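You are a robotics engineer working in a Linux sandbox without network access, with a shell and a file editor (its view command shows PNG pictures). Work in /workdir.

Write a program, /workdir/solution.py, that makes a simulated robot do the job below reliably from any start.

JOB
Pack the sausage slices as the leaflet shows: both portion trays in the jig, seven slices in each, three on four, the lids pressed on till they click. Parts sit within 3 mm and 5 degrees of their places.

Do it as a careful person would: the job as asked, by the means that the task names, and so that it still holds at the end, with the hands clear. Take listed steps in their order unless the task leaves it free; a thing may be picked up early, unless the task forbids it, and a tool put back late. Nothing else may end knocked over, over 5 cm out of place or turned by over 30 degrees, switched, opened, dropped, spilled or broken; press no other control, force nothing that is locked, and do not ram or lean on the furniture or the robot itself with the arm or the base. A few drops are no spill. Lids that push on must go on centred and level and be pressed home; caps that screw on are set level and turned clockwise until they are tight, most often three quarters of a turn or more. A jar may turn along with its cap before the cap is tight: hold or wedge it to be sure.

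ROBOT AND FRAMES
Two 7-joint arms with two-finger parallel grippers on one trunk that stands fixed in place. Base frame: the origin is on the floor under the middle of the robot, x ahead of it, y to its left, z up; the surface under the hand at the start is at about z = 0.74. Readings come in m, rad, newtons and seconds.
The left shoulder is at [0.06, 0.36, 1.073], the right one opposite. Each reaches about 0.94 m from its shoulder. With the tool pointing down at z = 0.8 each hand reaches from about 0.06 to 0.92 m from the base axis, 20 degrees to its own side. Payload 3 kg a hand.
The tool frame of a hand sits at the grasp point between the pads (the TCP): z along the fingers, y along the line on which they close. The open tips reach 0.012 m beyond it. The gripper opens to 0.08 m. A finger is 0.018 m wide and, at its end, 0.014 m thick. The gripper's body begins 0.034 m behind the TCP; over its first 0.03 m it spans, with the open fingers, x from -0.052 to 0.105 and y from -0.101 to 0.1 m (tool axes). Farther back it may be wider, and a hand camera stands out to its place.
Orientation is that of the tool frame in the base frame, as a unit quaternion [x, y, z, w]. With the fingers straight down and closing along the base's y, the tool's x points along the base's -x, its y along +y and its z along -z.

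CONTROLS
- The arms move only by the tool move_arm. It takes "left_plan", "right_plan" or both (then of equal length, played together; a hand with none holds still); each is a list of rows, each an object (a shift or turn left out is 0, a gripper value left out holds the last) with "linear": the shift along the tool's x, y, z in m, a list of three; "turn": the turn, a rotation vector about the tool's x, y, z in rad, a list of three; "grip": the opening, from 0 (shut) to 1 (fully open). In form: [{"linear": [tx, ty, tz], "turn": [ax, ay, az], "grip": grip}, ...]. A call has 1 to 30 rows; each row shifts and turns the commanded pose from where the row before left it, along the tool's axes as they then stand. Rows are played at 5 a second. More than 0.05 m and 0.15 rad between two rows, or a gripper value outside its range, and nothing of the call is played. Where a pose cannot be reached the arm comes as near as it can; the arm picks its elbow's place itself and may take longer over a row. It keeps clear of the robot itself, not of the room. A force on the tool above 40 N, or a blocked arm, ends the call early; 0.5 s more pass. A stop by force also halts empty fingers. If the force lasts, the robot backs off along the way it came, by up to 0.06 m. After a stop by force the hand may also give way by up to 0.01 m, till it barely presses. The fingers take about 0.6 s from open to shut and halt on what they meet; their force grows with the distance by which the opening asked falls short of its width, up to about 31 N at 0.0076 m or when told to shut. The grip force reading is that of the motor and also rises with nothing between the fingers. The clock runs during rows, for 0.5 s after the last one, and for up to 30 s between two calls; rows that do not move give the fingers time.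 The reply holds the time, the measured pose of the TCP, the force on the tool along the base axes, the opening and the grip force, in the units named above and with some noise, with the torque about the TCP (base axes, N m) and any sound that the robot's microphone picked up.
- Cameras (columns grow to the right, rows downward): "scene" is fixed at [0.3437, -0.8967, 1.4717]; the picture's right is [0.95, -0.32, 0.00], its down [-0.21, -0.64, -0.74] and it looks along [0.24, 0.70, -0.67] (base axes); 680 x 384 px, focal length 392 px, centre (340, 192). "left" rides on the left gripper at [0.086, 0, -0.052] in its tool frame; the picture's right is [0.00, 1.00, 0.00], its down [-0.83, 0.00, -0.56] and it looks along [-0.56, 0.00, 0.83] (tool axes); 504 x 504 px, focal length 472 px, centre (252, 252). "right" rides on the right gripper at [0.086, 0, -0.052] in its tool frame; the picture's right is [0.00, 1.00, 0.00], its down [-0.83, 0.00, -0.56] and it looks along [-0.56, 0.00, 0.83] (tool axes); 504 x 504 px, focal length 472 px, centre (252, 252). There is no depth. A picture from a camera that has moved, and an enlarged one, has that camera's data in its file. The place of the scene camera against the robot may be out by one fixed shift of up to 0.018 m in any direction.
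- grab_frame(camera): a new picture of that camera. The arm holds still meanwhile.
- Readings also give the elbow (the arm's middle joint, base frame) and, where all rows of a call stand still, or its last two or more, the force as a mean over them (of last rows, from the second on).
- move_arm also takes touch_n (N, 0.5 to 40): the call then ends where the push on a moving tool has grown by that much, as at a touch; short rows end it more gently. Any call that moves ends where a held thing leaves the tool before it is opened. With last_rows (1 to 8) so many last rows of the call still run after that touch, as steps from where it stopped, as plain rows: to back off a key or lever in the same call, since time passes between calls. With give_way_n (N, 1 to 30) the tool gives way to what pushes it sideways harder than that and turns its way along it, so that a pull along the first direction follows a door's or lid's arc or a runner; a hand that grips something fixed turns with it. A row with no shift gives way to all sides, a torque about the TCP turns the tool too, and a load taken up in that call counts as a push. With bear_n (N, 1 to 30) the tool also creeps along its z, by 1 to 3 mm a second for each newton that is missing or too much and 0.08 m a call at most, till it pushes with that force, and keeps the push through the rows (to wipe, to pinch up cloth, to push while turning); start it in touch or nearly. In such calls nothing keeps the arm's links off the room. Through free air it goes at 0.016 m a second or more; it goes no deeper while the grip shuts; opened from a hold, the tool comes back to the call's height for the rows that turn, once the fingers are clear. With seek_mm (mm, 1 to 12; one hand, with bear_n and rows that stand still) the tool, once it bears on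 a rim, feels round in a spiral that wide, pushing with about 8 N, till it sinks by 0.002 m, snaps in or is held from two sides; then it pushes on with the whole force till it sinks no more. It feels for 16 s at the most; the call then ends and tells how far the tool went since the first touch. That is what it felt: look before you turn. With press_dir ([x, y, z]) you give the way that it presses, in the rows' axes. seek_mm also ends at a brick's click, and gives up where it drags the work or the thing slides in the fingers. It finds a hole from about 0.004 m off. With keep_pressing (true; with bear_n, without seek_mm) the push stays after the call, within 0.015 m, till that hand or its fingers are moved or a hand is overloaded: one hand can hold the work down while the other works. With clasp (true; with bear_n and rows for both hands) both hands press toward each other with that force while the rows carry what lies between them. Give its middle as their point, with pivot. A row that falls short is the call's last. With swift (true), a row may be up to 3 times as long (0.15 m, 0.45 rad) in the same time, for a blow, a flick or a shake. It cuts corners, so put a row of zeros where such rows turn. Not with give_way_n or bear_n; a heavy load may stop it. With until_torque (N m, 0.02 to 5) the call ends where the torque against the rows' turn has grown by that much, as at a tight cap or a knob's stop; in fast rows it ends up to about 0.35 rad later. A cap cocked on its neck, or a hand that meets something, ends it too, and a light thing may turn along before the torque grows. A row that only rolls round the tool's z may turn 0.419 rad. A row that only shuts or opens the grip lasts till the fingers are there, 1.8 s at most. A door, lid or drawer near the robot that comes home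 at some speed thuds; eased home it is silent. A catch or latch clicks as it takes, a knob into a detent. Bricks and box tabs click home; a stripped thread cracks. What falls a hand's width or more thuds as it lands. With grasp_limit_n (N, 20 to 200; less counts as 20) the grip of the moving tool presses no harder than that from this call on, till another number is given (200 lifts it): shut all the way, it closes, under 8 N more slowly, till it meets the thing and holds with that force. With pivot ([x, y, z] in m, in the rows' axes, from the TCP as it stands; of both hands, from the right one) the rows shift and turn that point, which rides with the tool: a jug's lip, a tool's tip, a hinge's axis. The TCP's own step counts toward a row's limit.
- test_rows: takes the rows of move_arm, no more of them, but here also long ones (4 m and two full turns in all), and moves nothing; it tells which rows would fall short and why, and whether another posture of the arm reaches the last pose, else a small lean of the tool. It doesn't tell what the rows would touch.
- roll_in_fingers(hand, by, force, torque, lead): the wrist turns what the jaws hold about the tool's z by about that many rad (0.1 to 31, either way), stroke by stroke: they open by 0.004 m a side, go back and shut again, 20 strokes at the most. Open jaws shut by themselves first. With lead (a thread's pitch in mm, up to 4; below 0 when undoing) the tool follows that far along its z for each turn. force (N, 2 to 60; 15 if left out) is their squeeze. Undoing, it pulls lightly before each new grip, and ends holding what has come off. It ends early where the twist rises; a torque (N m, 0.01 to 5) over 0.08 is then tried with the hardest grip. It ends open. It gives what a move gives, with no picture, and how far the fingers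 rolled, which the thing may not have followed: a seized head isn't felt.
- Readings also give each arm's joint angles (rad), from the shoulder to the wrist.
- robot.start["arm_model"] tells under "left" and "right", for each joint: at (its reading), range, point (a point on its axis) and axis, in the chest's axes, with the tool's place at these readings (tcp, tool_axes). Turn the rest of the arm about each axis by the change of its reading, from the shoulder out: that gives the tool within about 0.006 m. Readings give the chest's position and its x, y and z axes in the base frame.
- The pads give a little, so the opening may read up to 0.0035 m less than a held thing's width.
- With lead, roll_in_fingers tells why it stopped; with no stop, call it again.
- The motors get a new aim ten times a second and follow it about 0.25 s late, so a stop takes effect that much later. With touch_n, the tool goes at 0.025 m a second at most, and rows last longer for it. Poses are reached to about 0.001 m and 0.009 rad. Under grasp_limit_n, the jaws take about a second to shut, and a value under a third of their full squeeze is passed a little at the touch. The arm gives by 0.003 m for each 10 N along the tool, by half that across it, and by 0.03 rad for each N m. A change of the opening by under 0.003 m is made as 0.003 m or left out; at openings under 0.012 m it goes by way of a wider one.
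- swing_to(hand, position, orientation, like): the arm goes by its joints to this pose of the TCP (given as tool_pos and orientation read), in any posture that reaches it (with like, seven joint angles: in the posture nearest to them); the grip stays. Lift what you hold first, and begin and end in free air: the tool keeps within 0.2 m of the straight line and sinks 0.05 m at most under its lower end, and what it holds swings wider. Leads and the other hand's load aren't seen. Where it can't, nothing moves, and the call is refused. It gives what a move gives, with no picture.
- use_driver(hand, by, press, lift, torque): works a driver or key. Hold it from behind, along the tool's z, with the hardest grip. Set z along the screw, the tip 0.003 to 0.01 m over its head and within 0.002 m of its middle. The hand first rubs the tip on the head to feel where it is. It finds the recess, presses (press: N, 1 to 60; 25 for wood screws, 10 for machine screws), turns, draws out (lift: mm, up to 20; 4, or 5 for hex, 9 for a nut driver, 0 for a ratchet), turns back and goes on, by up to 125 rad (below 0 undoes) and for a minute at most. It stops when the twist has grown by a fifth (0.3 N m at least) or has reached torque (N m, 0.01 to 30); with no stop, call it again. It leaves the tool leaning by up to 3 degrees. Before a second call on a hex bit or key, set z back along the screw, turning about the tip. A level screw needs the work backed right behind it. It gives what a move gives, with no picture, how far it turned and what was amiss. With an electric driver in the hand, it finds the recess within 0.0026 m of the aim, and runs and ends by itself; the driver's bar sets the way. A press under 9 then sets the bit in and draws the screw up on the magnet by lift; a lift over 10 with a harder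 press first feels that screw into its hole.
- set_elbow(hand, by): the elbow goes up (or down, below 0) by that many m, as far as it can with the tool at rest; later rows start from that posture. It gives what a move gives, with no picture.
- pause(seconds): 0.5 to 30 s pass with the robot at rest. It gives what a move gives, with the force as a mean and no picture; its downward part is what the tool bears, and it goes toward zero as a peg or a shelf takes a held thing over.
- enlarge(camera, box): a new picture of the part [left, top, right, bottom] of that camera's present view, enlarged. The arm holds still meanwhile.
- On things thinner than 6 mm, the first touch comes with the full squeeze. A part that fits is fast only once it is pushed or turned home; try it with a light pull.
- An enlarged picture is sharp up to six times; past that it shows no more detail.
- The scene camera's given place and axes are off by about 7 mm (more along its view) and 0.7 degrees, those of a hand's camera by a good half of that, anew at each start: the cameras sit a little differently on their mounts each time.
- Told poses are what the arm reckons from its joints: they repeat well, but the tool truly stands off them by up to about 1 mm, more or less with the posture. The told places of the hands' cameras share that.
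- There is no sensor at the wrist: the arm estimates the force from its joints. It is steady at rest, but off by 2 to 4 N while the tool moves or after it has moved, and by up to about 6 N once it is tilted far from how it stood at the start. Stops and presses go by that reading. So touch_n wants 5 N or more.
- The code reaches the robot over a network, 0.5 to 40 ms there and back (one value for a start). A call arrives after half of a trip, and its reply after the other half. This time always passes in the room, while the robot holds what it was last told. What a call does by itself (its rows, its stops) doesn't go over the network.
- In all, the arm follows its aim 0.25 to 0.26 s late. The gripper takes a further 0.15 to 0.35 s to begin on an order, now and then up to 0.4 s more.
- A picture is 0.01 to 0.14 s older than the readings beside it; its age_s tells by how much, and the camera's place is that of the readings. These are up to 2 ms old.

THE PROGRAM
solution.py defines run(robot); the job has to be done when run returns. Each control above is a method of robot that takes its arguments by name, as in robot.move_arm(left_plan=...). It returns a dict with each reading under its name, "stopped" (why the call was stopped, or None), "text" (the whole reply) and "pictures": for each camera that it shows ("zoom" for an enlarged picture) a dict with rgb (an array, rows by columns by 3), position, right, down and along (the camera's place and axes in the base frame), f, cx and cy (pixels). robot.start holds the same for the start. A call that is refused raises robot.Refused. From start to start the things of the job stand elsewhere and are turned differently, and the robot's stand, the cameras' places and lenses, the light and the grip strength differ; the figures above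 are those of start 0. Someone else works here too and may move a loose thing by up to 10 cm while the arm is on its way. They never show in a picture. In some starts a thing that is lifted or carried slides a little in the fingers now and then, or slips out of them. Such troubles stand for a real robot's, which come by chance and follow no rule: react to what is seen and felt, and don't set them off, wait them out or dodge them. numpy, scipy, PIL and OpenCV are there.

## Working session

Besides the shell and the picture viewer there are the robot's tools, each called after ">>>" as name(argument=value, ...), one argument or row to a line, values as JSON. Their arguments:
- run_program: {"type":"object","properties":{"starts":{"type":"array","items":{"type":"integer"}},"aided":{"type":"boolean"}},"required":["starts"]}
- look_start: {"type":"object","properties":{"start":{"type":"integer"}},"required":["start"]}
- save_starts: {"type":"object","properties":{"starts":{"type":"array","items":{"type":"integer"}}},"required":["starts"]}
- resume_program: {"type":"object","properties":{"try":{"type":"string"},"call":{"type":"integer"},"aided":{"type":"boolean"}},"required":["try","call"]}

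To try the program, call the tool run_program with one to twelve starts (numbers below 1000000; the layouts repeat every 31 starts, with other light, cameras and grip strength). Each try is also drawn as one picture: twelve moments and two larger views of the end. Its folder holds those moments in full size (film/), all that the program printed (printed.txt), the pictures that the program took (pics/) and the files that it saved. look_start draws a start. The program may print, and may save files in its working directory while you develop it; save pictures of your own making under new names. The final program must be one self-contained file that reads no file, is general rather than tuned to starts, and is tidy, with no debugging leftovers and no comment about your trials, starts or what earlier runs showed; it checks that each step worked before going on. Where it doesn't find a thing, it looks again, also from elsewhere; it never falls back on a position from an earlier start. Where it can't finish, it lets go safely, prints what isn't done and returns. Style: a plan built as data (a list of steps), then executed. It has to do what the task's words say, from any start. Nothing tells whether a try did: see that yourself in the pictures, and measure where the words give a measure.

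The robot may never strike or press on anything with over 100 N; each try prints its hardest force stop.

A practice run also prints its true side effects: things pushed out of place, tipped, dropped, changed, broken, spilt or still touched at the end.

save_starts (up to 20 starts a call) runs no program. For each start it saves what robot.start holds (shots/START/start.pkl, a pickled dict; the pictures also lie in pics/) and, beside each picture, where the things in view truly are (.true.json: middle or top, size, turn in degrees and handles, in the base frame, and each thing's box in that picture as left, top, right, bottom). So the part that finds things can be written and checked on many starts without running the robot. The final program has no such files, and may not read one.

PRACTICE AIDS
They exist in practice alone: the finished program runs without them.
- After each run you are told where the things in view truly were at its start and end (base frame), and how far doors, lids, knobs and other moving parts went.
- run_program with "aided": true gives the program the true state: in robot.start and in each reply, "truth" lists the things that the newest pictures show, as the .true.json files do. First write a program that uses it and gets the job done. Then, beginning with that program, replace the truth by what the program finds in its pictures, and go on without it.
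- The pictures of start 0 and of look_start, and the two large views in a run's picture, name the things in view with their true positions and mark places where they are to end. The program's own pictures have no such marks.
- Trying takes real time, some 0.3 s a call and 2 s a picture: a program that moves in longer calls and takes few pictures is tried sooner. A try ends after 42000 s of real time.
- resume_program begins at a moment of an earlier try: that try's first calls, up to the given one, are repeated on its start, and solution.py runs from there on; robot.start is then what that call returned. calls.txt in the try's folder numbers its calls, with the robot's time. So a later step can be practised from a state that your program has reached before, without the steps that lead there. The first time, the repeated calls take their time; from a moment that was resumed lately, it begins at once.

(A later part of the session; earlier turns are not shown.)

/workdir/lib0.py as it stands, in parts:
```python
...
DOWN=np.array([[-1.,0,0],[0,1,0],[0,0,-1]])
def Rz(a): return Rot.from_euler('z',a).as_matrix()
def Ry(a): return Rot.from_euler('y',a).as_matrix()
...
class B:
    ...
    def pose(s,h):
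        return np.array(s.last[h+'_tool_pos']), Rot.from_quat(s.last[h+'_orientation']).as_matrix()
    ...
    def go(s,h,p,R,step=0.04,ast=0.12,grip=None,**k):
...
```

```bash
cd /workdir; ls runs/003_start0 runs/003_start0/pics; head -40 runs/003_start0/printed.txt | cut -c1-400; cat runs/003_start0/calls.txt | cut -c1-200
```

```text
runs/003_start0:
calls.txt
film
film.png
pics
printed.txt
solution.py

runs/003_start0/pics:
000_left.json
000_left.png
000_right.json
000_right.png
000_scene.json
000_scene.png
003_right.json
003_right.png
004_zoom.json
004_zoom.png
005_zoom.json
005_zoom.png
006_zoom.json
006_zoom.png
007_zoom.json
007_zoom.png
008_zoom.json
008_zoom.png
009_zoom.json
009_zoom.png
012_right.json
012_right.png
014_right.json
014_right.png
016_right.json
016_right.png
019_right.json
019_right.png
021_right.json
021_right.png
022_scene.json
022_scene.png
go left [0.45 0.45 1.05] err [ 0.5 -0.8  0.3] [0. 0. 0.] F [-1.2, 0.2, 0.1] w 0.0801 None t 2.9
time_s: 2.9
left_tool_pos: [0.4505, 0.4492, 1.0503]
left_orientation: [0.0, 1.0, 0.0, 0.0]
left_contact_force: [-1.2, 0.2, 0.1]
left_moment: [-0.01, -0.14, -0.2]
left_gripper_width: 0.0801
left_finger_force: 0.1
left_joint angles: [-0.005, -0.435, -0.209, 2.566, -0.105, 1.005, -0.14]
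left_elbow: [0.0, 0.3771, 1.3939]
right_tool_pos: [0.6483, -0.2142, 1.0576]
right_orientation: [0.001, 1.0, 0.0, 0.0]
right_contact_force: [-1.8, -0.3, 1.7]
right_moment: [0.07, -0.2, 0.05]
right_gripper_width: 0.0801
right_finger_force: 0.1
right_joint angles: [0.169, 0.187, 0.079, 1.864, -0.016, 1.091, 0.255]
right_elbow: [0.1961, -0.3298, 1.368]
left joints allow a turn about the tool's z of: [4.189, -3.142]
chest position: [-0.0001, -0.0001, 1.0731]
chest axes: [[1.0, 0.0, 0.0], [0.0, 1.0, 0.0], [0.0, 0.0, 1.0]]
dict_keys(['stopped', 'text', 'time_s', 'left_tool_pos', 'left_orientation', 'left_contact_force', 'left_moment', 'left_gripper_width', 'left_finger_force', 'left_joint angles', 'left_elbow', 'right_tool_pos', 'right_orientation', 'right_contact_force', 'right_moment', 'right_gripper_width', 'right_finger_force', 'right_joint angles', 'right_elbow', "left joints allow a turn about the tool's z of"
go right [ 0.68 -0.09  1.03] err [ 0.5 -0.7  0.2] [-0.001  0.002 -0.004] F [-2.8, -1.1, 1.2] w 0.0801 None t 4.2
taken
1.00 times; it has an f, cx and cy of its own {'position': array([ 0.5798, -0.0895,  1.0388]), 'right': array([ 0.0038,  1.    , -0.    ]), 'down': array([ 0.5029, -0.0019,  0.8644]), 'along': array([ 0.8644, -0.0033, -0.5029]), 'f': 471.8, 'cx': 252.0, 'cy': 252.0, 'age_s': 0.036} (504, 504, 3)
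2.00 times; it has an f, cx and cy of its own {'position': array([ 0.5798, -0.0893,  1.0387]), 'right': array([3.2e-03, 1.0e+00, 2.0e-04]), 'down': array([ 0.5028, -0.0018,  0.8644]), 'along': array([ 0.8644, -0.0026, -0.5029]), 'f': 943.6, 'cx': 504.0, 'cy': 304.0, 'age_s': 0.043} (504, 504, 3)
2.00 times; it has an f, cx and cy of its own {'position': array([ 0.5795, -0.0893,  1.0385]), 'right': array([3.1e-03, 1.0e+00, 5.0e-04]), 'down': array([ 0.5027, -0.0019,  0.8644]), 'along': array([ 0.8644, -0.0024, -0.5027]), 'f': 943.6, 'cx': 0.0, 'cy': 304.0, 'age_s': 0.05} (504, 504, 3)
2.00 times; it has an f, cx and cy of its own {'position': array([ 0.5795, -0.0894,  1.0385]), 'right': array([3.e-03, 1.e+00, 6.e-04]), 'down': array([ 0.5026, -0.002 ,  0.8645]), 'along': array([ 0.8645, -0.0023, -0.5026]), 'f': 943.6, 'cx': 504.0, 'cy': 0.0, 'age_s': 0.046} (504, 504, 3)
2.00 times; it has an f, cx and cy of its own {'position': array([ 0.5795, -0.0896,  1.0385]), 'right': array([3.e-03, 1.e+00, 7.e-04]), 'down': array([ 0.5026, -0.0021,  0.8645]), 'along': array([ 0.8645, -0.0022, -0.5026]), 'f': 943.6, 'cx': 0.0, 'cy': 0.0, 'age_s': 0.03} (504, 504, 3)
2.00 times; it has an f, cx and cy of its own {'position': array([ 0.5795, -0.0897,  1.0385]), 'right': array([3.e-03, 1.e+00, 8.e-04]), 'down': array([ 0.5025, -0.0022,  0.8646]), 'along': array([ 0.8645, -0.0022, -0.5025]), 'f': 943.6, 'cx': 252.0, 'cy': 252.0, 'age_s': 0.037} (504, 504, 3)
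go right [ 0.58 -0.09  1.  ] err [ 0.2  0.6 -0.3] [ 0.006 -0.003  0.005] F [-0.3, 0.0, -0.2] w 0.0801 None t 7.0
go right [ 0.5  -0.09  0.95] err [-0.4 -0.8 -0.7] [-0.004 -0.002 -0.004] F [-1.2, 0.6, 1.4] w 0.0801 None t 8.6
go right [ 0.5  -0.34  0.92] err [1.2 0.4 1.6] [0.004 0.003 0.007] F [-1.5, 0.8, -0.3] w 0.0801 None t 10.6
go right [ 0.5  -0.54  0.92] err [-0.6 -0.3  0.7] [-0.008  0.001  0.002] F [-0.3, 1.1, -0.2] w 0.0801 None t 12.4
go right [ 0.45 -0.54  0.83] err [0.2 0.2 0.6] [ 0.006 -0.008 -0.008] F [-2.3, 1.1, 1.3] w 0.0801 None t 14.2
1 2.9 s move_arm
2 4.2 s move_arm
3 4.3 s grab_frame
4 4.3 s enlarge
5 4.4 s enlarge
6 4.4 s enlarge
7 4.4 s enlarge
8 4.5 s enlarge
9 4.5 s enlarge
10 7.0 s move_arm
11 7.1 s grab_frame
12 8.6 s move_arm
13 8.7 s grab_frame
14 10.6 s move_arm
15 10.6 s grab_frame
16 12.4 s move_arm
17 12.4 s grab_frame
18 14.2 s move_arm
19 14.2 s grab_frame
20 14.2 s grab_frame
```

```bash
cd /workdir; cat > tmp/tile.py <<'E'
import sys,numpy as np
from PIL import Image
import cv2
out=sys.argv[1]; n=int(sys.argv[2]); fs=sys.argv[3:]
ims=[np.array(Image.open(f).convert('RGB')) for f in fs]
H=max(i.shape[0] for i in ims);W=max(i.shape[1] for i in ims)
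rows=-(-len(ims)//n)
C=np.zeros((rows*H,n*W,3),np.uint8)
for k,i in enumerate(ims):
    i=i.copy(); cv2.putText(i,fs[k].split('/')[-1][:-4],(4,14),0,0.45,(255,255,0),1)
    C[k//n*H:k//n*H+i.shape[0],k%n*W:k%n*W+i.shape[1]]=i
Image.fromarray(C).save(out)
E
cd runs/003_start0/pics; python3 - <<'E'
from PIL import Image
a=[Image.open(f'00{i}_zoom.png').rotate(180) for i in (4,5,6,7,8,9)]
W=Image.new('RGB',(1512,1008))
W.paste(a[4],(0,0));W.paste(a[3],(504,0));W.paste(a[2],(0,504));W.paste(a[1],(504,504));W.paste(a[0],(1008,0));W.paste(a[5],(1008,504))
W.save('/workdir/tmp/a.png')
E
python3 /workdir/tmp/tile.py /workdir/tmp/b.png 3 012_right.png 014_right.png 016_right.png 019_right.png 021_right.png
```

```text
(no output)
```

View /workdir/tmp/a.png

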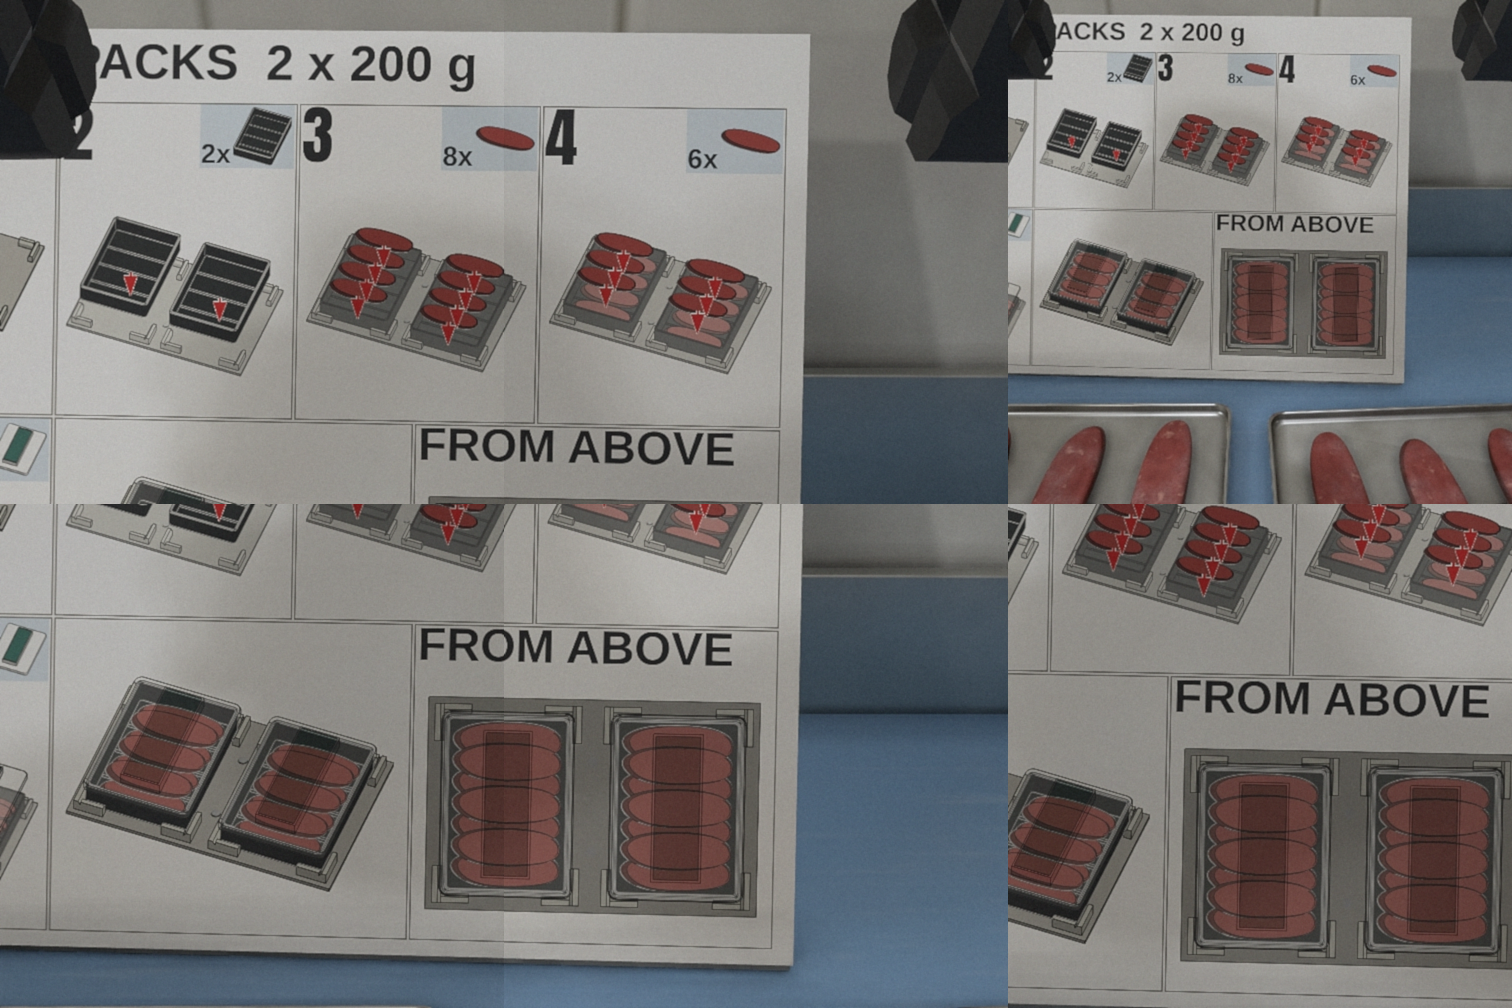

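View /workdir/tmp/b.png

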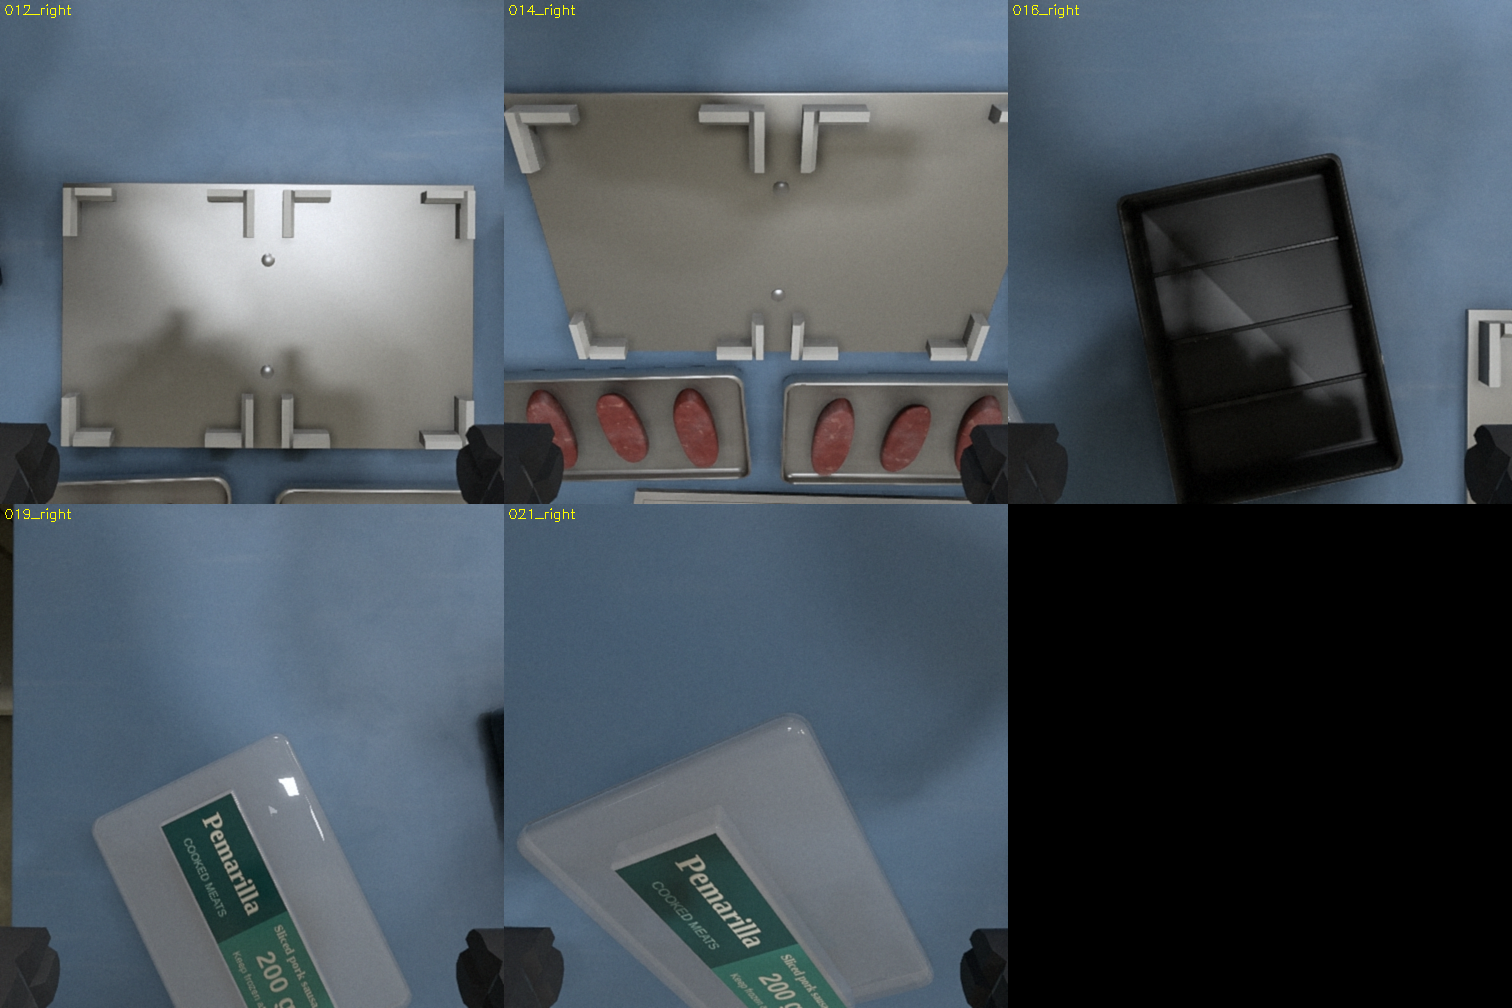

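View /workdir/runs/003_start0/film.png

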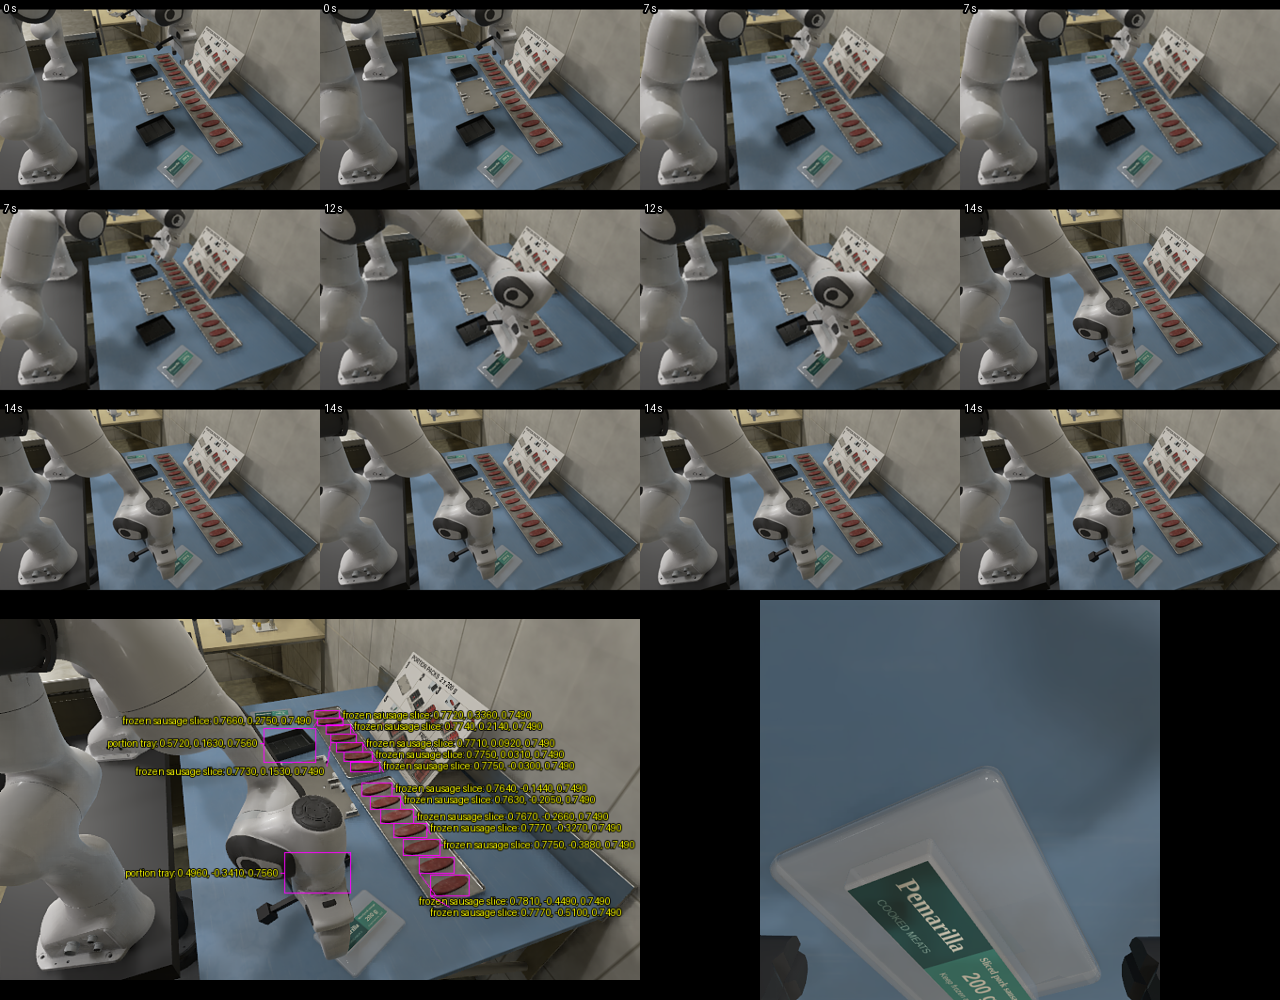

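```bash
cd /workdir; cat > tmp/stat.py <<'E'
import json,glob,numpy as np
for s in range(20):
    seen={}
    for c in ('scene','left','right'):
        for t in json.load(open(f'shots/{s}/pics/000_{c}.true.json'))['things']:
            seen[(t['name'],tuple(t['centre']))]=t
    names={}
    for (n,c),t in seen.items(): names.setdefault(n,[]).append(t)
    print(s,{n:len(v) for n,v in names.items()})
    for n,v in names.items():
        if 'slice' in n:
            P=np.array([t['centre'] for t in v]); print('   slices x',P[:,0].min(),P[:,0].max(),'y',P[:,1].min(),P[:,1].max(),'z',set(P[:,2]),{tuple(t['size']) for t in v},[round((t['yaw']+90)%180-90) for t in v])
        else:
            for t in v: print('  ',n,t['centre'],t['size'],t['yaw'],t['foot_top_z'],{k:t[k] for k in t if k not in('name','centre','size','yaw','foot_top_z','box','tilt')})
E
python3 tmp/stat.py
```

```text
0 {'portion tray': 2, 'frozen sausage slice': 14}
   portion tray [0.572, 0.163, 0.756] [0.114, 0.16, 0.032] -80.0 [0.74, 0.772] {}
   portion tray [0.496, -0.341, 0.756] [0.114, 0.16, 0.032] -78.0 [0.74, 0.772] {}
   slices x 0.763 0.781 y -0.51 0.336 z {np.float64(0.749)} {(0.096, 0.034, 0.01)} [-2, -4, 3, 2, 4, -4, -4, 6, 6, 2, 2, -1, 3, 5]
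1 {'portion tray': 2, 'frozen sausage slice': 14}
   portion tray [0.648, 0.11, 0.756] [0.114, 0.16, 0.032] -85.0 [0.74, 0.772] {}
   portion tray [0.6, -0.44, 0.756] [0.114, 0.16, 0.032] 87.0 [0.74, 0.772] {}
   slices x 0.821 0.832 y -0.533 0.316 z {np.float64(0.749)} {(0.096, 0.034, 0.01)} [-3, -5, 2, 1, 3, -5, -5, 3, 3, -2, -2, -5, -1, 1]
2 {'portion tray': 2, 'frozen sausage slice': 13, 'tray lid': 1}
   portion tray [0.601, 0.135, 0.756] [0.114, 0.16, 0.032] -97.0 [0.74, 0.772] {}
   portion tray [0.639, -0.364, 0.756] [0.114, 0.16, 0.032] -88.0 [0.74, 0.772] {}
   slices x 0.809 0.827 y -0.491 0.293 z {np.float64(0.749)} {(0.096, 0.034, 0.01)} [-1, -3, 4, 3, 4, -3, -3, 2, 2, -3, -3, -6, -2]
   tray lid [0.574, 0.346, 0.751] [0.122, 0.168, 0.022] 28.0 [0.74, 0.762] {}
3 {'portion tray': 2, 'frozen sausage slice': 14}
   portion tray [0.505, 0.132, 0.756] [0.114, 0.16, 0.032] -96.0 [0.74, 0.772] {}
   portion tray [0.542, -0.369, 0.756] [0.114, 0.16, 0.032] -87.0 [0.74, 0.772] {}
   slices x 0.762 0.777 y -0.569 0.304 z {np.float64(0.749)} {(0.096, 0.034, 0.01)} [-3, -5, 2, 1, 3, -5, -5, 6, 6, 1, 1, -2, 2, 4]
4 {'portion tray': 2, 'frozen sausage slice': 14}
   portion tray [0.505, 0.122, 0.756] [0.114, 0.16, 0.032] -79.0 [0.74, 0.772] {}
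   portion tray [0.522, -0.38, 0.756] [0.114, 0.16, 0.032] -84.0 [0.74, 0.772] {}
   slices x 0.767 0.791 y -0.544 0.289 z {np.float64(0.749)} {(0.096, 0.034, 0.01)} [-1, -3, 4, 3, 5, -3, -3, 4, 4, -1, -1, -4, 0, 2]
5 {'portion tray': 2, 'frozen sausage slice': 14}
   portion tray [0.564, 0.244, 0.756] [0.114, 0.16, 0.032] -50.0 [0.74, 0.772] {}
   portion tray [0.581, -0.31, 0.756] [0.114, 0.16, 0.032] 6.0 [0.74, 0.772] {}
   slices x 0.816 0.826 y -0.444 0.386 z {np.float64(0.749)} {(0.096, 0.034, 0.01)} [-2, -4, 3, 2, 4, -4, -4, 4, 4, -1, -1, -4, 0, 2]
6 {'portion tray': 2, 'frozen sausage slice': 14}
   portion tray [0.438, 0.068, 0.756] [0.114, 0.16, 0.032] -72.0 [0.74, 0.772] {}
   portion tray [0.569, -0.353, 0.756] [0.114, 0.16, 0.032] -88.0 [0.74, 0.772] {}
   slices x 0.761 0.784 y -0.572 0.302 z {np.float64(0.749)} {(0.096, 0.034, 0.01)} [-4, -6, 1, 0, 2, -6, -6, 3, 3, -1, -1, -4, 0, 2]
7 {'portion tray': 2, 'frozen sausage slice': 14}
   portion tray [0.572, 0.116, 0.756] [0.114, 0.16, 0.032] 99.0 [0.74, 0.772] {}
   portion tray [0.611, -0.386, 0.756] [0.114, 0.16, 0.032] -87.0 [0.74, 0.772] {}
   slices x 0.789 0.832 y -0.56 0.295 z {np.float64(0.749)} {(0.096, 0.034, 0.01)} [4, 2, 10, 8, 10, 2, 3, 4, 4, 0, 0, -3, 1, 3]
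8 {'portion tray': 2, 'frozen sausage slice': 14}
   portion tray [0.593, 0.128, 0.756] [0.114, 0.16, 0.032] -98.0 [0.74, 0.772] {}
   portion tray [0.494, -0.379, 0.756] [0.114, 0.16, 0.032] -85.0 [0.74, 0.772] {}
   slices x 0.727 0.786 y -0.561 0.3 z {np.float64(0.749)} {(0.096, 0.034, 0.01)} [-4, -6, 1, 0, 2, -6, -6, -3, -3, -7, -7, -10, -6, -4]
9 {'portion tray': 2, 'frozen sausage slice': 14}
   portion tray [0.629, 0.117, 0.756] [0.114, 0.16, 0.032] 45.0 [0.74, 0.772] {}
   portion tray [0.546, -0.365, 0.756] [0.114, 0.16, 0.032] -92.0 [0.74, 0.772] {}
   slices x 0.794 0.825 y -0.563 0.295 z {np.float64(0.749)} {(0.096, 0.034, 0.01)} [-2, -4, 3, 1, 3, -4, -4, -1, -1, -5, -5, -8, -4, -2]
10 {'portion tray': 2, 'frozen sausage slice': 14}
   portion tray [0.582, 0.108, 0.756] [0.114, 0.16, 0.032] -100.0 [0.74, 0.772] {}
   portion tray [0.586, -0.367, 0.756] [0.114, 0.16, 0.032] -97.0 [0.74, 0.772] {}
   slices x 0.757 0.774 y -0.564 0.293 z {np.float64(0.749)} {(0.096, 0.034, 0.01)} [0, -2, 5, 3, 5, -2, -2, 3, 3, -1, -1, -4, 0, 2]
11 {'portion tray': 2, 'frozen sausage slice': 14}
   portion tray [0.518, 0.162, 0.756] [0.114, 0.16, 0.032] -89.0 [0.74, 0.772] {}
   portion tray [0.615, -0.33, 0.756] [0.114, 0.16, 0.032] -98.0 [0.74, 0.772] {}
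   slices x 0.82 0.834 y -0.51 0.355 z {np.float64(0.749)} {(0.096, 0.034, 0.01)} [-1, -3, 4, 3, 4, -3, -3, 3, 3, -1, -2, -5, -1, 1]
12 {'portion tray': 2, 'frozen sausage slice': 14}
   portion tray [0.567, 0.161, 0.756] [0.114, 0.16, 0.032] -87.0 [0.74, 0.772] {}
   portion tray [0.525, -0.295, 0.756] [0.114, 0.16, 0.032] -101.0 [0.74, 0.772] {}
   slices x 0.732 0.775 y -0.514 0.336 z {np.float64(0.749)} {(0.096, 0.034, 0.01)} [-2, -4, 3, 2, 3, -4, -4, -2, -2, -6, -6, -9, -5, -3]
13 {'portion tray': 2, 'frozen sausage slice': 14}
   portion tray [0.561, 0.098, 0.756] [0.114, 0.16, 0.032] -81.0 [0.74, 0.772] {}
   portion tray [0.645, -0.386, 0.756] [0.114, 0.16, 0.032] 8.0 [0.74, 0.772] {}
   slices x 0.816 0.835 y -0.56 0.295 z {np.float64(0.749)} {(0.096, 0.034, 0.01)} [-1, -3, 4, 3, 4, -3, -3, 5, 5, 1, 1, -2, 2, 4]
14 {'portion tray': 2, 'frozen sausage slice': 13, 'tray lid': 1}
   portion tray [0.581, 0.228, 0.756] [0.114, 0.16, 0.032] -92.0 [0.74, 0.772] {}
   portion tray [0.5, -0.263, 0.756] [0.114, 0.16, 0.032] 135.0 [0.74, 0.772] {}
   slices x 0.812 0.83 y -0.457 0.434 z {np.float64(0.749)} {(0.096, 0.034, 0.01)} [-2, 3, 2, 3, -4, -4, 4, 4, 0, 0, -3, 1, 3]
   tray lid [0.544, 0.409, 0.751] [0.122, 0.168, 0.022] 119.0 [0.74, 0.762] {}
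15 {'portion tray': 2, 'frozen sausage slice': 14}
   portion tray [0.482, 0.15, 0.756] [0.114, 0.16, 0.032] -63.0 [0.74, 0.772] {}
   portion tray [0.495, -0.325, 0.756] [0.114, 0.16, 0.032] -85.0 [0.74, 0.772] {}
   slices x 0.766 0.775 y -0.494 0.336 z {np.float64(0.749)} {(0.096, 0.034, 0.01)} [-2, -4, 3, 2, 3, -4, -4, 4, 4, -1, -1, -4, 0, 2]
16 {'portion tray': 2, 'frozen sausage slice': 14}
   portion tray [0.535, 0.133, 0.756] [0.114, 0.16, 0.032] -113.0 [0.74, 0.772] {}
   portion tray [0.607, -0.37, 0.756] [0.114, 0.16, 0.032] 93.0 [0.74, 0.772] {}
   slices x 0.823 0.837 y -0.578 0.312 z {np.float64(0.749)} {(0.096, 0.034, 0.01)} [-3, -5, 2, 1, 2, -5, -5, 5, 5, 1, 1, -2, 2, 4]
17 {'portion tray': 2, 'frozen sausage slice': 14}
   portion tray [0.596, 0.158, 0.756] [0.114, 0.16, 0.032] -89.0 [0.74, 0.772] {}
   portion tray [0.546, -0.35, 0.756] [0.114, 0.16, 0.032] -62.0 [0.74, 0.772] {}
   slices x 0.766 0.776 y -0.494 0.336 z {np.float64(0.749)} {(0.096, 0.034, 0.01)} [-2, -4, 3, 2, 4, -4, -4, 4, 4, -1, -1, -4, 0, 2]
18 {'portion tray': 2, 'frozen sausage slice': 14}
   portion tray [0.604, 0.107, 0.756] [0.114, 0.16, 0.032] -94.0 [0.74, 0.772] {}
   portion tray [0.607, -0.404, 0.756] [0.114, 0.16, 0.032] 170.0 [0.74, 0.772] {}
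   slices x 0.81 0.838 y -0.555 0.289 z {np.float64(0.749)} {(0.096, 0.034, 0.01)} [-2, -4, 3, 1, 3, -4, -4, 5, 5, 0, 0, -3, 1, 3]
19 {'portion tray': 2, 'frozen sausage slice': 14}
   portion tray [0.399, 0.04, 0.756] [0.114, 0.16, 0.032] 169.0 [0.74, 0.772] {}
   portion tray [0.594, -0.346, 0.756] [0.114, 0.16, 0.032] -99.0 [0.74, 0.772] {}
   slices x 0.769 0.782 y -0.565 0.338 z {np.float64(0.749)} {(0.096, 0.034, 0.01)} [-1, -3, 4, 3, 4, -3, -3, 5, 5, 0, 0, -3, 1, 3]
```

```bash
cd /workdir; cat lib0.py > solution.py; cat >> solution.py <<'E'
import pickle
LOG=[]
def still(b,h,n=3):
    b.last=b.r.move_arm(**{h+'_plan':[{}]*n})
def shot(b,h,tag,box=None):
    r=b.r.grab_frame(camera=h) if box is None else b.r.enlarge(camera=h,box=box)
    p=r['pictures'][h if box is None else 'zoom']
    LOG.append(dict(tag=tag,pic=p,pos=r.get(h+'_tool_pos',b.last[h+'_tool_pos']),q=r.get(h+'_orientation',b.last[h+'_orientation']),truth=r.get('truth'),keys=list(r.keys()),j=b.last[h+'_joint angles']))
    return r
def cam_at(b,h,target,dist,elev,yaw):
    # put the camera dist from the target, looking down by elev, heading yaw
    R=Rz(yaw)@Ry(elev-np.arctan2(0.8269,0.5624))@DOWN
    along=R@np.array([-0.5624,0,0.8269])
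    c=np.array(target)-dist*along
    b.go(h,c-R@np.array([0.086,0,-0.052]),R); still(b,h)
def run(robot):
    b=B(robot); h='right'
    b.go('left',[0.45,0.5,1.05],DOWN)
    # persistence of commanded pose
    b.go(h,[0.55,-0.1,1.0],DOWN)
    for i in range(4):
        still(b,h,2); print(b.last[h+'_tool_pos'],b.last[h+'_orientation'],b.last[h+'_contact_force'])
    for i in range(6):
        b.last=robot.move_arm(right_plan=[{'linear':[0,0.0004,0]},{}]); print('step',b.last[h+'_tool_pos'],b.last[h+'_orientation'])
    p,R=b.pose(h)
    for tgt in ([0.80,-0.1,0.758],[0.83,-0.1,0.758],[0.83,0,0.758],[0.84,-0.58,0.758],[0.84,-0.36,0.758],[0.86,-0.36,0.758]):
        r=robot.test_rows(right_plan=[{'linear':list(map(float,R.T@(np.array(tgt)-p)))}]); print(tgt,r['text'])
    # leaflet
    b.go(h,[0.70,-0.03,1.03],Ry(-0.4)@DOWN); still(b,h)
    shot(b,h,'leaf')
    shot(b,h,'leaf1',[220,250,440,470]); shot(b,h,'leaf2',[260,80,480,300])
    b.go(h,[0.72,-0.16,1.0],Ry(-0.35)@DOWN); still(b,h)
    shot(b,h,'leafb')
    shot(b,h,'leafb1',[130,100,380,350])
    J=[0.575,-0.088,0.745]
    for k,(d,e,y) in enumerate([(0.33,1.57,0),(0.33,1.57,0.8),(0.33,1.57,-0.8),(0.33,1.3,1.57),(0.33,1.3,-1.57),(0.33,1.0,0),(0.33,1.0,0.7),(0.33,1.0,-0.7),(0.45,1.2,0),(0.27,1.4,0)]):
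        cam_at(b,h,J,d,e,y); shot(b,h,f'jig{k}')
    cam_at(b,h,[0.50,-0.088,0.75],0.16,0.6,0); shot(b,h,'post_a')
    cam_at(b,h,[0.50,-0.088,0.75],0.16,0.7,1.2); shot(b,h,'post_b')
    cam_at(b,h,[0.50,-0.088,0.75],0.18,1.5,0); shot(b,h,'post_c')
    T=[0.496,-0.341,0.756]
    b.go(h,[0.5,-0.3,0.92],DOWN)
    cam_at(b,h,T,0.24,1.5,0.2); shot(b,h,'tray_a')
    cam_at(b,h,T,0.22,0.9,0.2); shot(b,h,'tray_b')
    cam_at(b,h,T,0.22,0.5,0.2); shot(b,h,'tray_c')
    cam_at(b,h,T,0.22,0.7,1.5); shot(b,h,'tray_d')
    b.go(h,[0.5,-0.5,0.92],DOWN)
    L=[0.52,-0.55,0.75]
    cam_at(b,h,L,0.25,1.55,0.4); shot(b,h,'lid_a')
    cam_at(b,h,L,0.22,0.9,0.4); shot(b,h,'lid_b')
    cam_at(b,h,L,0.22,0.45,0.4); shot(b,h,'lid_c')
    cam_at(b,h,L,0.22,0.5,-1.1); shot(b,h,'lid_d')
    b.go(h,[0.6,-0.45,0.92],DOWN)
    S=[0.781,-0.449,0.749]
    cam_at(b,h,S,0.2,1.4,0); shot(b,h,'sl_a')
    cam_at(b,h,S,0.16,0.95,0); shot(b,h,'sl_b')
    cam_at(b,h,S,0.18,0.45,0); shot(b,h,'sl_c')
    b.go(h,[0.6,-0.45,0.92],DOWN)
    for g in (1,0.45,0):
        b.last=robot.move_arm(right_plan=[{'grip':g}]); shot(b,h,f'fing{g}'); print(b.last[h+'_gripper_width'],b.last[h+'_finger_force'])
    # the left camera looks at the right fingers
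    b.go(h,[0.6,-0.0,0.9],Rz(0)@DOWN)
    b.last=robot.move_arm(right_plan=[{'grip':0.45}])
    b.go('left',[0.42,0.3,1.0],DOWN)
    pickle.dump(LOG,open('log.pkl','wb'))
    print(LOG[0]['keys'])
E
```

```text
(no output)
```

>>> run_program(
  starts=[0],
  aided=true,
)

```text
start 0: the program ran to its end; ended at 123 s after 112 calls; force stops 0; side effects: none; picture: runs/004_start0/film.png
truly, at the start (base frame, m): portion tray middle [0.572, 0.163, 0.756], turned -80.0 degrees; frozen sausage slice middle [0.772, 0.336, 0.749], turned -2.0 degrees; frozen sausage slice middle [0.766, 0.275, 0.749], turned 176.0 degrees; frozen sausage slice middle [0.774, 0.214, 0.749], turned 3.0 degrees; frozen sausage slice middle [0.773, 0.153, 0.749], turned -178.0 degrees; frozen sausage slice middle [0.771, 0.092, 0.749], turned 4.0 degrees; frozen sausage slice middle [0.775, 0.031, 0.749], turned 176.0 degrees; frozen sausage slice middle [0.775, -0.03, 0.749], turned -4.0 degrees; portion tray middle [0.496, -0.341, 0.756], turned -78.0 degrees; frozen sausage slice middle [0.764, -0.144, 0.749], turned 6.0 degrees; frozen sausage slice middle [0.763, -0.205, 0.749], turned -174.0 degrees; frozen sausage slice middle [0.767, -0.266, 0.749], turned 2.0 degrees; frozen sausage slice middle [0.777, -0.327, 0.749], turned -178.0 degrees; frozen sausage slice middle [0.775, -0.388, 0.749], turned -1.0 degrees; frozen sausage slice middle [0.781, -0.449, 0.749], turned -177.0 degrees; frozen sausage slice middle [0.777, -0.51, 0.749], turned 5.0 degrees
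truly, at the end (base frame, m): portion tray middle [0.572, 0.163, 0.756], turned -80.0 degrees; frozen sausage slice middle [0.772, 0.336, 0.749], turned -2.0 degrees; frozen sausage slice middle [0.766, 0.275, 0.749], turned 176.0 degrees; frozen sausage slice middle [0.774, 0.214, 0.749], turned 3.0 degrees; frozen sausage slice middle [0.773, 0.153, 0.749], turned -178.0 degrees; frozen sausage slice middle [0.771, 0.092, 0.749], turned 4.0 degrees; frozen sausage slice middle [0.775, 0.031, 0.749], turned 176.0 degrees; frozen sausage slice middle [0.775, -0.03, 0.749], turned -4.0 degrees; portion tray middle [0.496, -0.341, 0.756], turned -78.0 degrees; frozen sausage slice middle [0.767, -0.266, 0.749], turned 2.0 degrees; frozen sausage slice middle [0.777, -0.327, 0.749], turned -178.0 degrees; frozen sausage slice middle [0.775, -0.388, 0.749], turned -1.0 degrees; frozen sausage slice middle [0.781, -0.449, 0.749], turned -177.0 degrees; frozen sausage slice middle [0.777, -0.51, 0.749], turned 5.0 degrees; tray lid middle [0.564, 0.38, 0.751], turned -98.0 degrees; tray lid middle [0.54, -0.544, 0.751], turned -64.0 degrees
.001  0.006] F [-0.6, -0.1, 0.4] w 0.0801 None t 60.7
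go right [ 0.467  -0.088   0.8233] err [-0.1  0.8  0.3] [ 0.001  0.001 -0.006] F [-2.1, -0.2, 1.5] w 0.0801 None t 63.9
go right [ 0.4907 -0.1118  0.8262] err [-0.3  0.5 -1.1] [-0.001 -0.003  0.006] F [-1.4, 1.7, 0.6] w 0.0801 None t 67.8
go right [ 0.5355 -0.088   0.8414] err [-0.1 -0.1  0.6] [ 0.002 -0.001 -0.001] F [-0.4, -0.6, 0.0] w 0.0801 None t 72.0
go right [ 0.5  -0.3   0.92] err [ 0.6  0.6 -0.4] [-0.002  0.002 -0.002] F [-0.6, 0.9, 0.5] w 0.0801 None t 75.6
go right [ 0.5266 -0.3348  0.9072] err [-0.1 -0.8  0.2] [ 0.001  0.003 -0.001] F [-0.2, 0.5, 0.0] w 0.0801 None t 78.0
go right [ 0.4498 -0.3504  0.8828] err [-1.1 -0.1 -0.3] [ 0.004 -0.011  0.003] F [-2.1, 0.1, 1.0] w 0.0801 None t 80.9
go right [ 0.405  -0.3594  0.8544] err [-0.1  0.1 -0.3] [-0.001  0.005 -0.002] F [-1.9, 0.4, 1.5] w 0.0801 None t 84.2
go right [ 0.4909 -0.4122  0.8709] err [ 0.1 -1.2  0.4] [-0.003 -0.     0.001] F [-2.2, -0.1, 0.5] w 0.0801 None t 88.1
go right [ 0.5  -0.5   0.92] err [0.3 0.6 0.5] [ 0.006  0.002 -0.006] F [-2.1, 1.1, 1.2] w 0.0801 None t 92.4
go right [ 0.5555 -0.535   0.9095] err [-0.   0.9  0.5] [-0.006 -0.002  0.003] F [-1.6, -0.9, -0.5] w 0.0801 None t 94.2
go right [ 0.4766 -0.5684  0.8768] err [ 0.2 -0.7  0.3] [ 0.002 -0.002 -0.001] F [-2.6, 0.1, 0.4] w 0.0801 None t 97.1
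go right [ 0.4301 -0.588   0.8437] err [-0.4 -0.9  0.4] [ 0.002 -0.005  0.002] F [-1.8, 0.6, 1.7] w 0.0801 None t 99.6
go right [ 0.4779 -0.4673  0.8484] err [ 0.  -0.6 -1.2] [ 0.001  0.001 -0.007] F [-3.5, -1.4, 0.7] w 0.0801 None t 104.1
go right [ 0.6  -0.45  0.92] err [-61.6  -8.8 -37. ] [-0.13  -0.219 -0.54 ] F [-2.3, 0.6, 1.2] w 0.0801 None t 107.0
go right [ 0.8038 -0.449   0.8632] err [-263.3   -9.6   18.4] [-0.243 -0.637 -0.5  ] F [-2.5, -0.4, 2.3] w 0.0801 None t 107.7
go right [ 0.7751 -0.449   0.8292] err [-225.1   -8.9   48. ] [-0.12 -0.2  -0.51] F [-3.1, -0.6, 1.3] w 0.0801 None t 109.7
go right [ 0.7194 -0.449   0.8253] err [0.8 0.6 1.1] [ 0.005 -0.002  0.003] F [-3.7, -0.3, 1.5] w 0.0801 None t 112.4
go right [ 0.6  -0.45  0.92] err [ 83.    0.7 -66.7] [-0.004 -0.37   0.   ] F [-2.4, 0.4, 0.7] w 0.0801 None t 114.7
0.0801 0.2
0.0359 0.1
0.0 24.1
go right [ 0.6 -0.   0.9] err [  72.2 -401.7  -43.2] [-0.002 -0.346  0.002] F [-2.6, -0.7, 0.8] w 0.0 None t 119.6
go left [0.42 0.3  1.  ] err [ 0.1 -0.4  0.3] [0.004 0.    0.002] F [-0.5, 2.6, -0.8] w 0.0801 None t 122.5
['stopped', 'text', 'taken', 'truth', 'pictures']
```

```bash
cd /workdir; head -50 runs/004_start0/printed.txt | cut -c1-420; ls runs/004_start0; cat > tmp/tl.py <<'E'
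import sys,pickle,numpy as np,cv2
from PIL import Image
L=pickle.load(open(sys.argv[1],'rb')); out=sys.argv[2]; n=int(sys.argv[3]); tags=sys.argv[4:]
D={l['tag']:l for l in L}
ims=[]
for t in tags:
    rot=t.endswith('@'); t=t.rstrip('@')
    i=D[t]['pic']['rgb']; i=(i[::-1,::-1] if rot else i).copy(); cv2.putText(i,t,(4,14),0,0.45,(255,255,0),1); ims.append(i)
H=max(i.shape[0] for i in ims);W=max(i.shape[1] for i in ims)
C=np.zeros((-(-len(ims)//n)*H,n*W,3),np.uint8)
for k,i in enumerate(ims): C[k//n*H:k//n*H+i.shape[0],k%n*W:k%n*W+i.shape[1]]=i
Image.fromarray(C).save(out)
E
python3 tmp/tl.py runs/004_start0/log.pkl tmp/a.png 3 leaf@ leaf1@ leaf2@ leafb@ leafb1@ post_a;python3 tmp/tl.py runs/004_start0/log.pkl tmp/b.png 3 post_b post_c tray_a tray_b@ tray_c@ tray_d@
```

```text
go left [0.45 0.5  1.05] err [-0.9 -0.3 -0.2] [-0.002 -0.002  0.   ] F [0.5, -0.6, -2.0] w 0.0801 None t 2.4
go right [ 0.55 -0.1   1.  ] err [ 0.3 -0.7 -0.3] [-0.002 -0.002 -0.002] F [-1.4, 0.4, 1.0] w 0.0801 None t 3.9
[0.5503, -0.1005, 0.9997] [0.001, 1.0, 0.0, 0.0] [-2.2, -0.1, 0.6]
[0.5503, -0.1006, 0.9998] [0.001, 1.0, 0.0, 0.0] [-2.2, -0.1, 0.6]
[0.5503, -0.1006, 0.9998] [0.001, 1.0, 0.0, 0.0] [-2.2, -0.1, 0.7]
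[0.5503, -0.1006, 0.9997] [0.001, 1.0, 0.0, 0.0] [-2.3, -0.1, 0.6]
step [0.5503, -0.1006, 0.9998] [0.001, 1.0, 0.0, 0.0]
step [0.5505, -0.0996, 0.9997] [0.001, 1.0, 0.0, 0.0]
step [0.5505, -0.0996, 0.9998] [0.001, 1.0, 0.0, 0.0]
step [0.5498, -0.0986, 0.9999] [0.0, 1.0, 0.0, 0.0]
step [0.55, -0.0989, 1.0] [0.001, 1.0, 0.0, 0.0]
step [0.5501, -0.0978, 0.9998] [0.001, 1.0, 0.0, 0.0]
[0.8, -0.1, 0.758] every row is in reach
[0.83, -0.1, 0.758] right hand would fall short: row 1 (row 1: the arm is stretched; short by 0.016 m and 0.0 rad; no clear posture reaches the last pose from here; it does with the tool turned by [0.367, -0.367, 0.0] rad about the base axes)
[0.83, 0, 0.758] right hand would fall short: row 1 (row 1: the arm is stretched; short by 0.059 m and 0.0 rad; no clear posture reaches the last pose from here)
[0.84, -0.58, 0.758] right hand would fall short: row 1 (row 1: the arm is stretched; short by 0.016 m and 0.0 rad; no clear posture reaches the last pose from here; it does with the tool turned by [0.0, -0.524, 0.0] rad about the base axes)
[0.84, -0.36, 0.758] every row is in reach
[0.86, -0.36, 0.758] every row is in reach
go right [ 0.7  -0.03  1.03] err [-0.6 -0.1  0.3] [-0.002 -0.001  0.002] F [-2.0, -0.2, 1.3] w 0.0801 None t 15.8
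go right [ 0.72 -0.16  1.  ] err [-0.1  0.5  0.1] [0.004 0.    0.001] F [-2.0, 0.5, 1.6] w 0.0801 None t 19.2
go right [ 0.6167 -0.088   0.9837] err [ 0.  -0.1  0.9] [ 0.002 -0.002  0.001] F [0.3, 0.6, -0.3] w 0.0801 None t 22.6
go right [ 0.604  -0.0581  0.9837] err [-0.  -0.1 -0.6] [-0.003 -0.     0.002] F [-2.2, 0.4, 0.1] w 0.0801 None t 25.7
go right [ 0.604  -0.1179  0.9837] err [0.2 0.2 0.3] [0.002 0.006 0.001] F [0.2, 1.7, -0.8] w 0.0801 None t 30.2
go right [ 0.575  -0.1115  0.9861] err [-0.1  0.4 -0.3] [-0.    -0.001 -0.003] F [-2.3, -0.1, 1.4] w 0.0801 None t 36.1
go right [ 0.575  -0.0645  0.9861] err [ 0.3 -0.6 -0.5] [-0.001  0.002 -0.003] F [-1.9, 1.0, 0.7] w 0.0801 None t 43.2
go right [ 0.4813 -0.088   0.9684] err [-0.4  0.6 -0. ] [ 0.002 -0.    -0.   ] F [-1.3, -1.0, 1.2] w 0.0801 None t 47.8
go right [ 0.5033 -0.1484  0.9684] err [0.6 0.3 0.9] [-0.    -0.001  0.009] F [-1.6, 0.8, -0.4] w 0.0801 None t 50.8
go right [ 0.5033 -0.0276  0.9684] err [-0.2 -0.8 -0.7] [-0.001  0.001 -0.007] F [-0.6, 0.2, 1.1] w 0.0801 None t 54.9
go right [ 0.4841 -0.088   1.0944] err [ 0.7 -1.   0.1] [0.006 0.002 0.001] F [-0.3, 0.4, -0.7] w 0.0801 None t 58.0
go right [ 0.5859 -0.088   0.9282] err [ 0.2 -0.5  0.4] [-0.007 -0.001  0.006] F [-0.6, -0.1, 0.4] w 0.0801 None t 60.7
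go right [ 0.467  -0.088   0.8233] err [-0.1  0.8  0.3] [ 0.001  0.001 -0.006] F [-2.1, -0.2, 1.5] w 0.0801 None t 63.9
go right [ 0.4907 -0.1118  0.8262] err [-0.3  0.5 -1.1] [-0.001 -0.003  0.006] F [-1.4, 1.7, 0.6] w 0.0801 None t 67.8
go right [ 0.5355 -0.088   0.8414] err [-0.1 -0.1  0.6] [ 0.002 -0.001 -0.001] F [-0.4, -0.6, 0.0] w 0.0801 None t 72.0
go right [ 0.5  -0.3   0.92] err [ 0.6  0.6 -0.4] [-0.002  0.002 -0.002] F [-0.6, 0.9, 0.5] w 0.0801 None t 75.6
go right [ 0.5266 -0.3348  0.9072] err [-0.1 -0.8  0.2] [ 0.001  0.003 -0.001] F [-0.2, 0.5, 0.0] w 0.0801 None t 78.0
go right [ 0.4498 -0.3504  0.8828] err [-1.1 -0.1 -0.3] [ 0.004 -0.011  0.003] F [-2.1, 0.1, 1.0] w 0.0801 None t 80.9
go right [ 0.405  -0.3594  0.8544] err [-0.1  0.1 -0.3] [-0.001  0.005 -0.002] F [-1.9, 0.4, 1.5] w 0.0801 None t 84.2
go right [ 0.4909 -0.4122  0.8709] err [ 0.1 -1.2  0.4] [-0.003 -0.     0.001] F [-2.2, -0.1, 0.5] w 0.0801 None t 88.1
go right [ 0.5  -0.5   0.92] err [0.3 0.6 0.5] [ 0.006  0.002 -0.006] F [-2.1, 1.1, 1.2] w 0.0801 None t 92.4
go right [ 0.5555 -0.535   0.9095] err [-0.   0.9  0.5] [-0.006 -0.002  0.003] F [-1.6, -0.9, -0.5] w 0.0801 None t 94.2
go right [ 0.4766 -0.5684  0.8768] err [ 0.2 -0.7  0.3] [ 0.002 -0.002 -0.001] F [-2.6, 0.1, 0.4] w 0.0801 None t 97.1
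go right [ 0.4301 -0.588   0.8437] err [-0.4 -0.9  0.4] [ 0.002 -0.005  0.002] F [-1.8, 0.6, 1.7] w 0.0801 None t 99.6
go right [ 0.4779 -0.4673  0.8484] err [ 0.  -0.6 -1.2] [ 0.001  0.001 -0.007] F [-3.5, -1.4, 0.7] w 0.0801 None t 104.1
go right [ 0.6  -0.45  0.92] err [-61.6  -8.8 -37. ] [-0.13  -0.219 -0.54 ] F [-2.3, 0.6, 1.2] w 0.0801 None t 107.0
go right [ 0.8038 -0.449   0.8632] err [-263.3   -9.6   18.4] [-0.243 -0.637 -0.5  ] F [-2.5, -0.4, 2.3] w 0.0801 None t 107.7
go right [ 0.7751 -0.449   0.8292] err [-225.1   -8.9   48. ] [-0.12 -0.2  -0.51] F [-3.1, -0.6, 1.3] w 0.0801 None t 109.7
go right [ 0.7194 -0.449   0.8253] err [0.8 0.6 1.1] [ 0.005 -0.002  0.003] F [-3.7, -0.3, 1.5] w 0.0801 None t 112.4
go right [ 0.6  -0.45  0.92] err [ 83.    0.7 -66.7] [-0.004 -0.37   0.   ] F [-2.4, 0.4, 0.7] w 0.0801 None t 114.7
0.0801 0.2
0.0359 0.1
calls.txt
film
film.png
log.pkl
pics
printed.txt
solution.py
```

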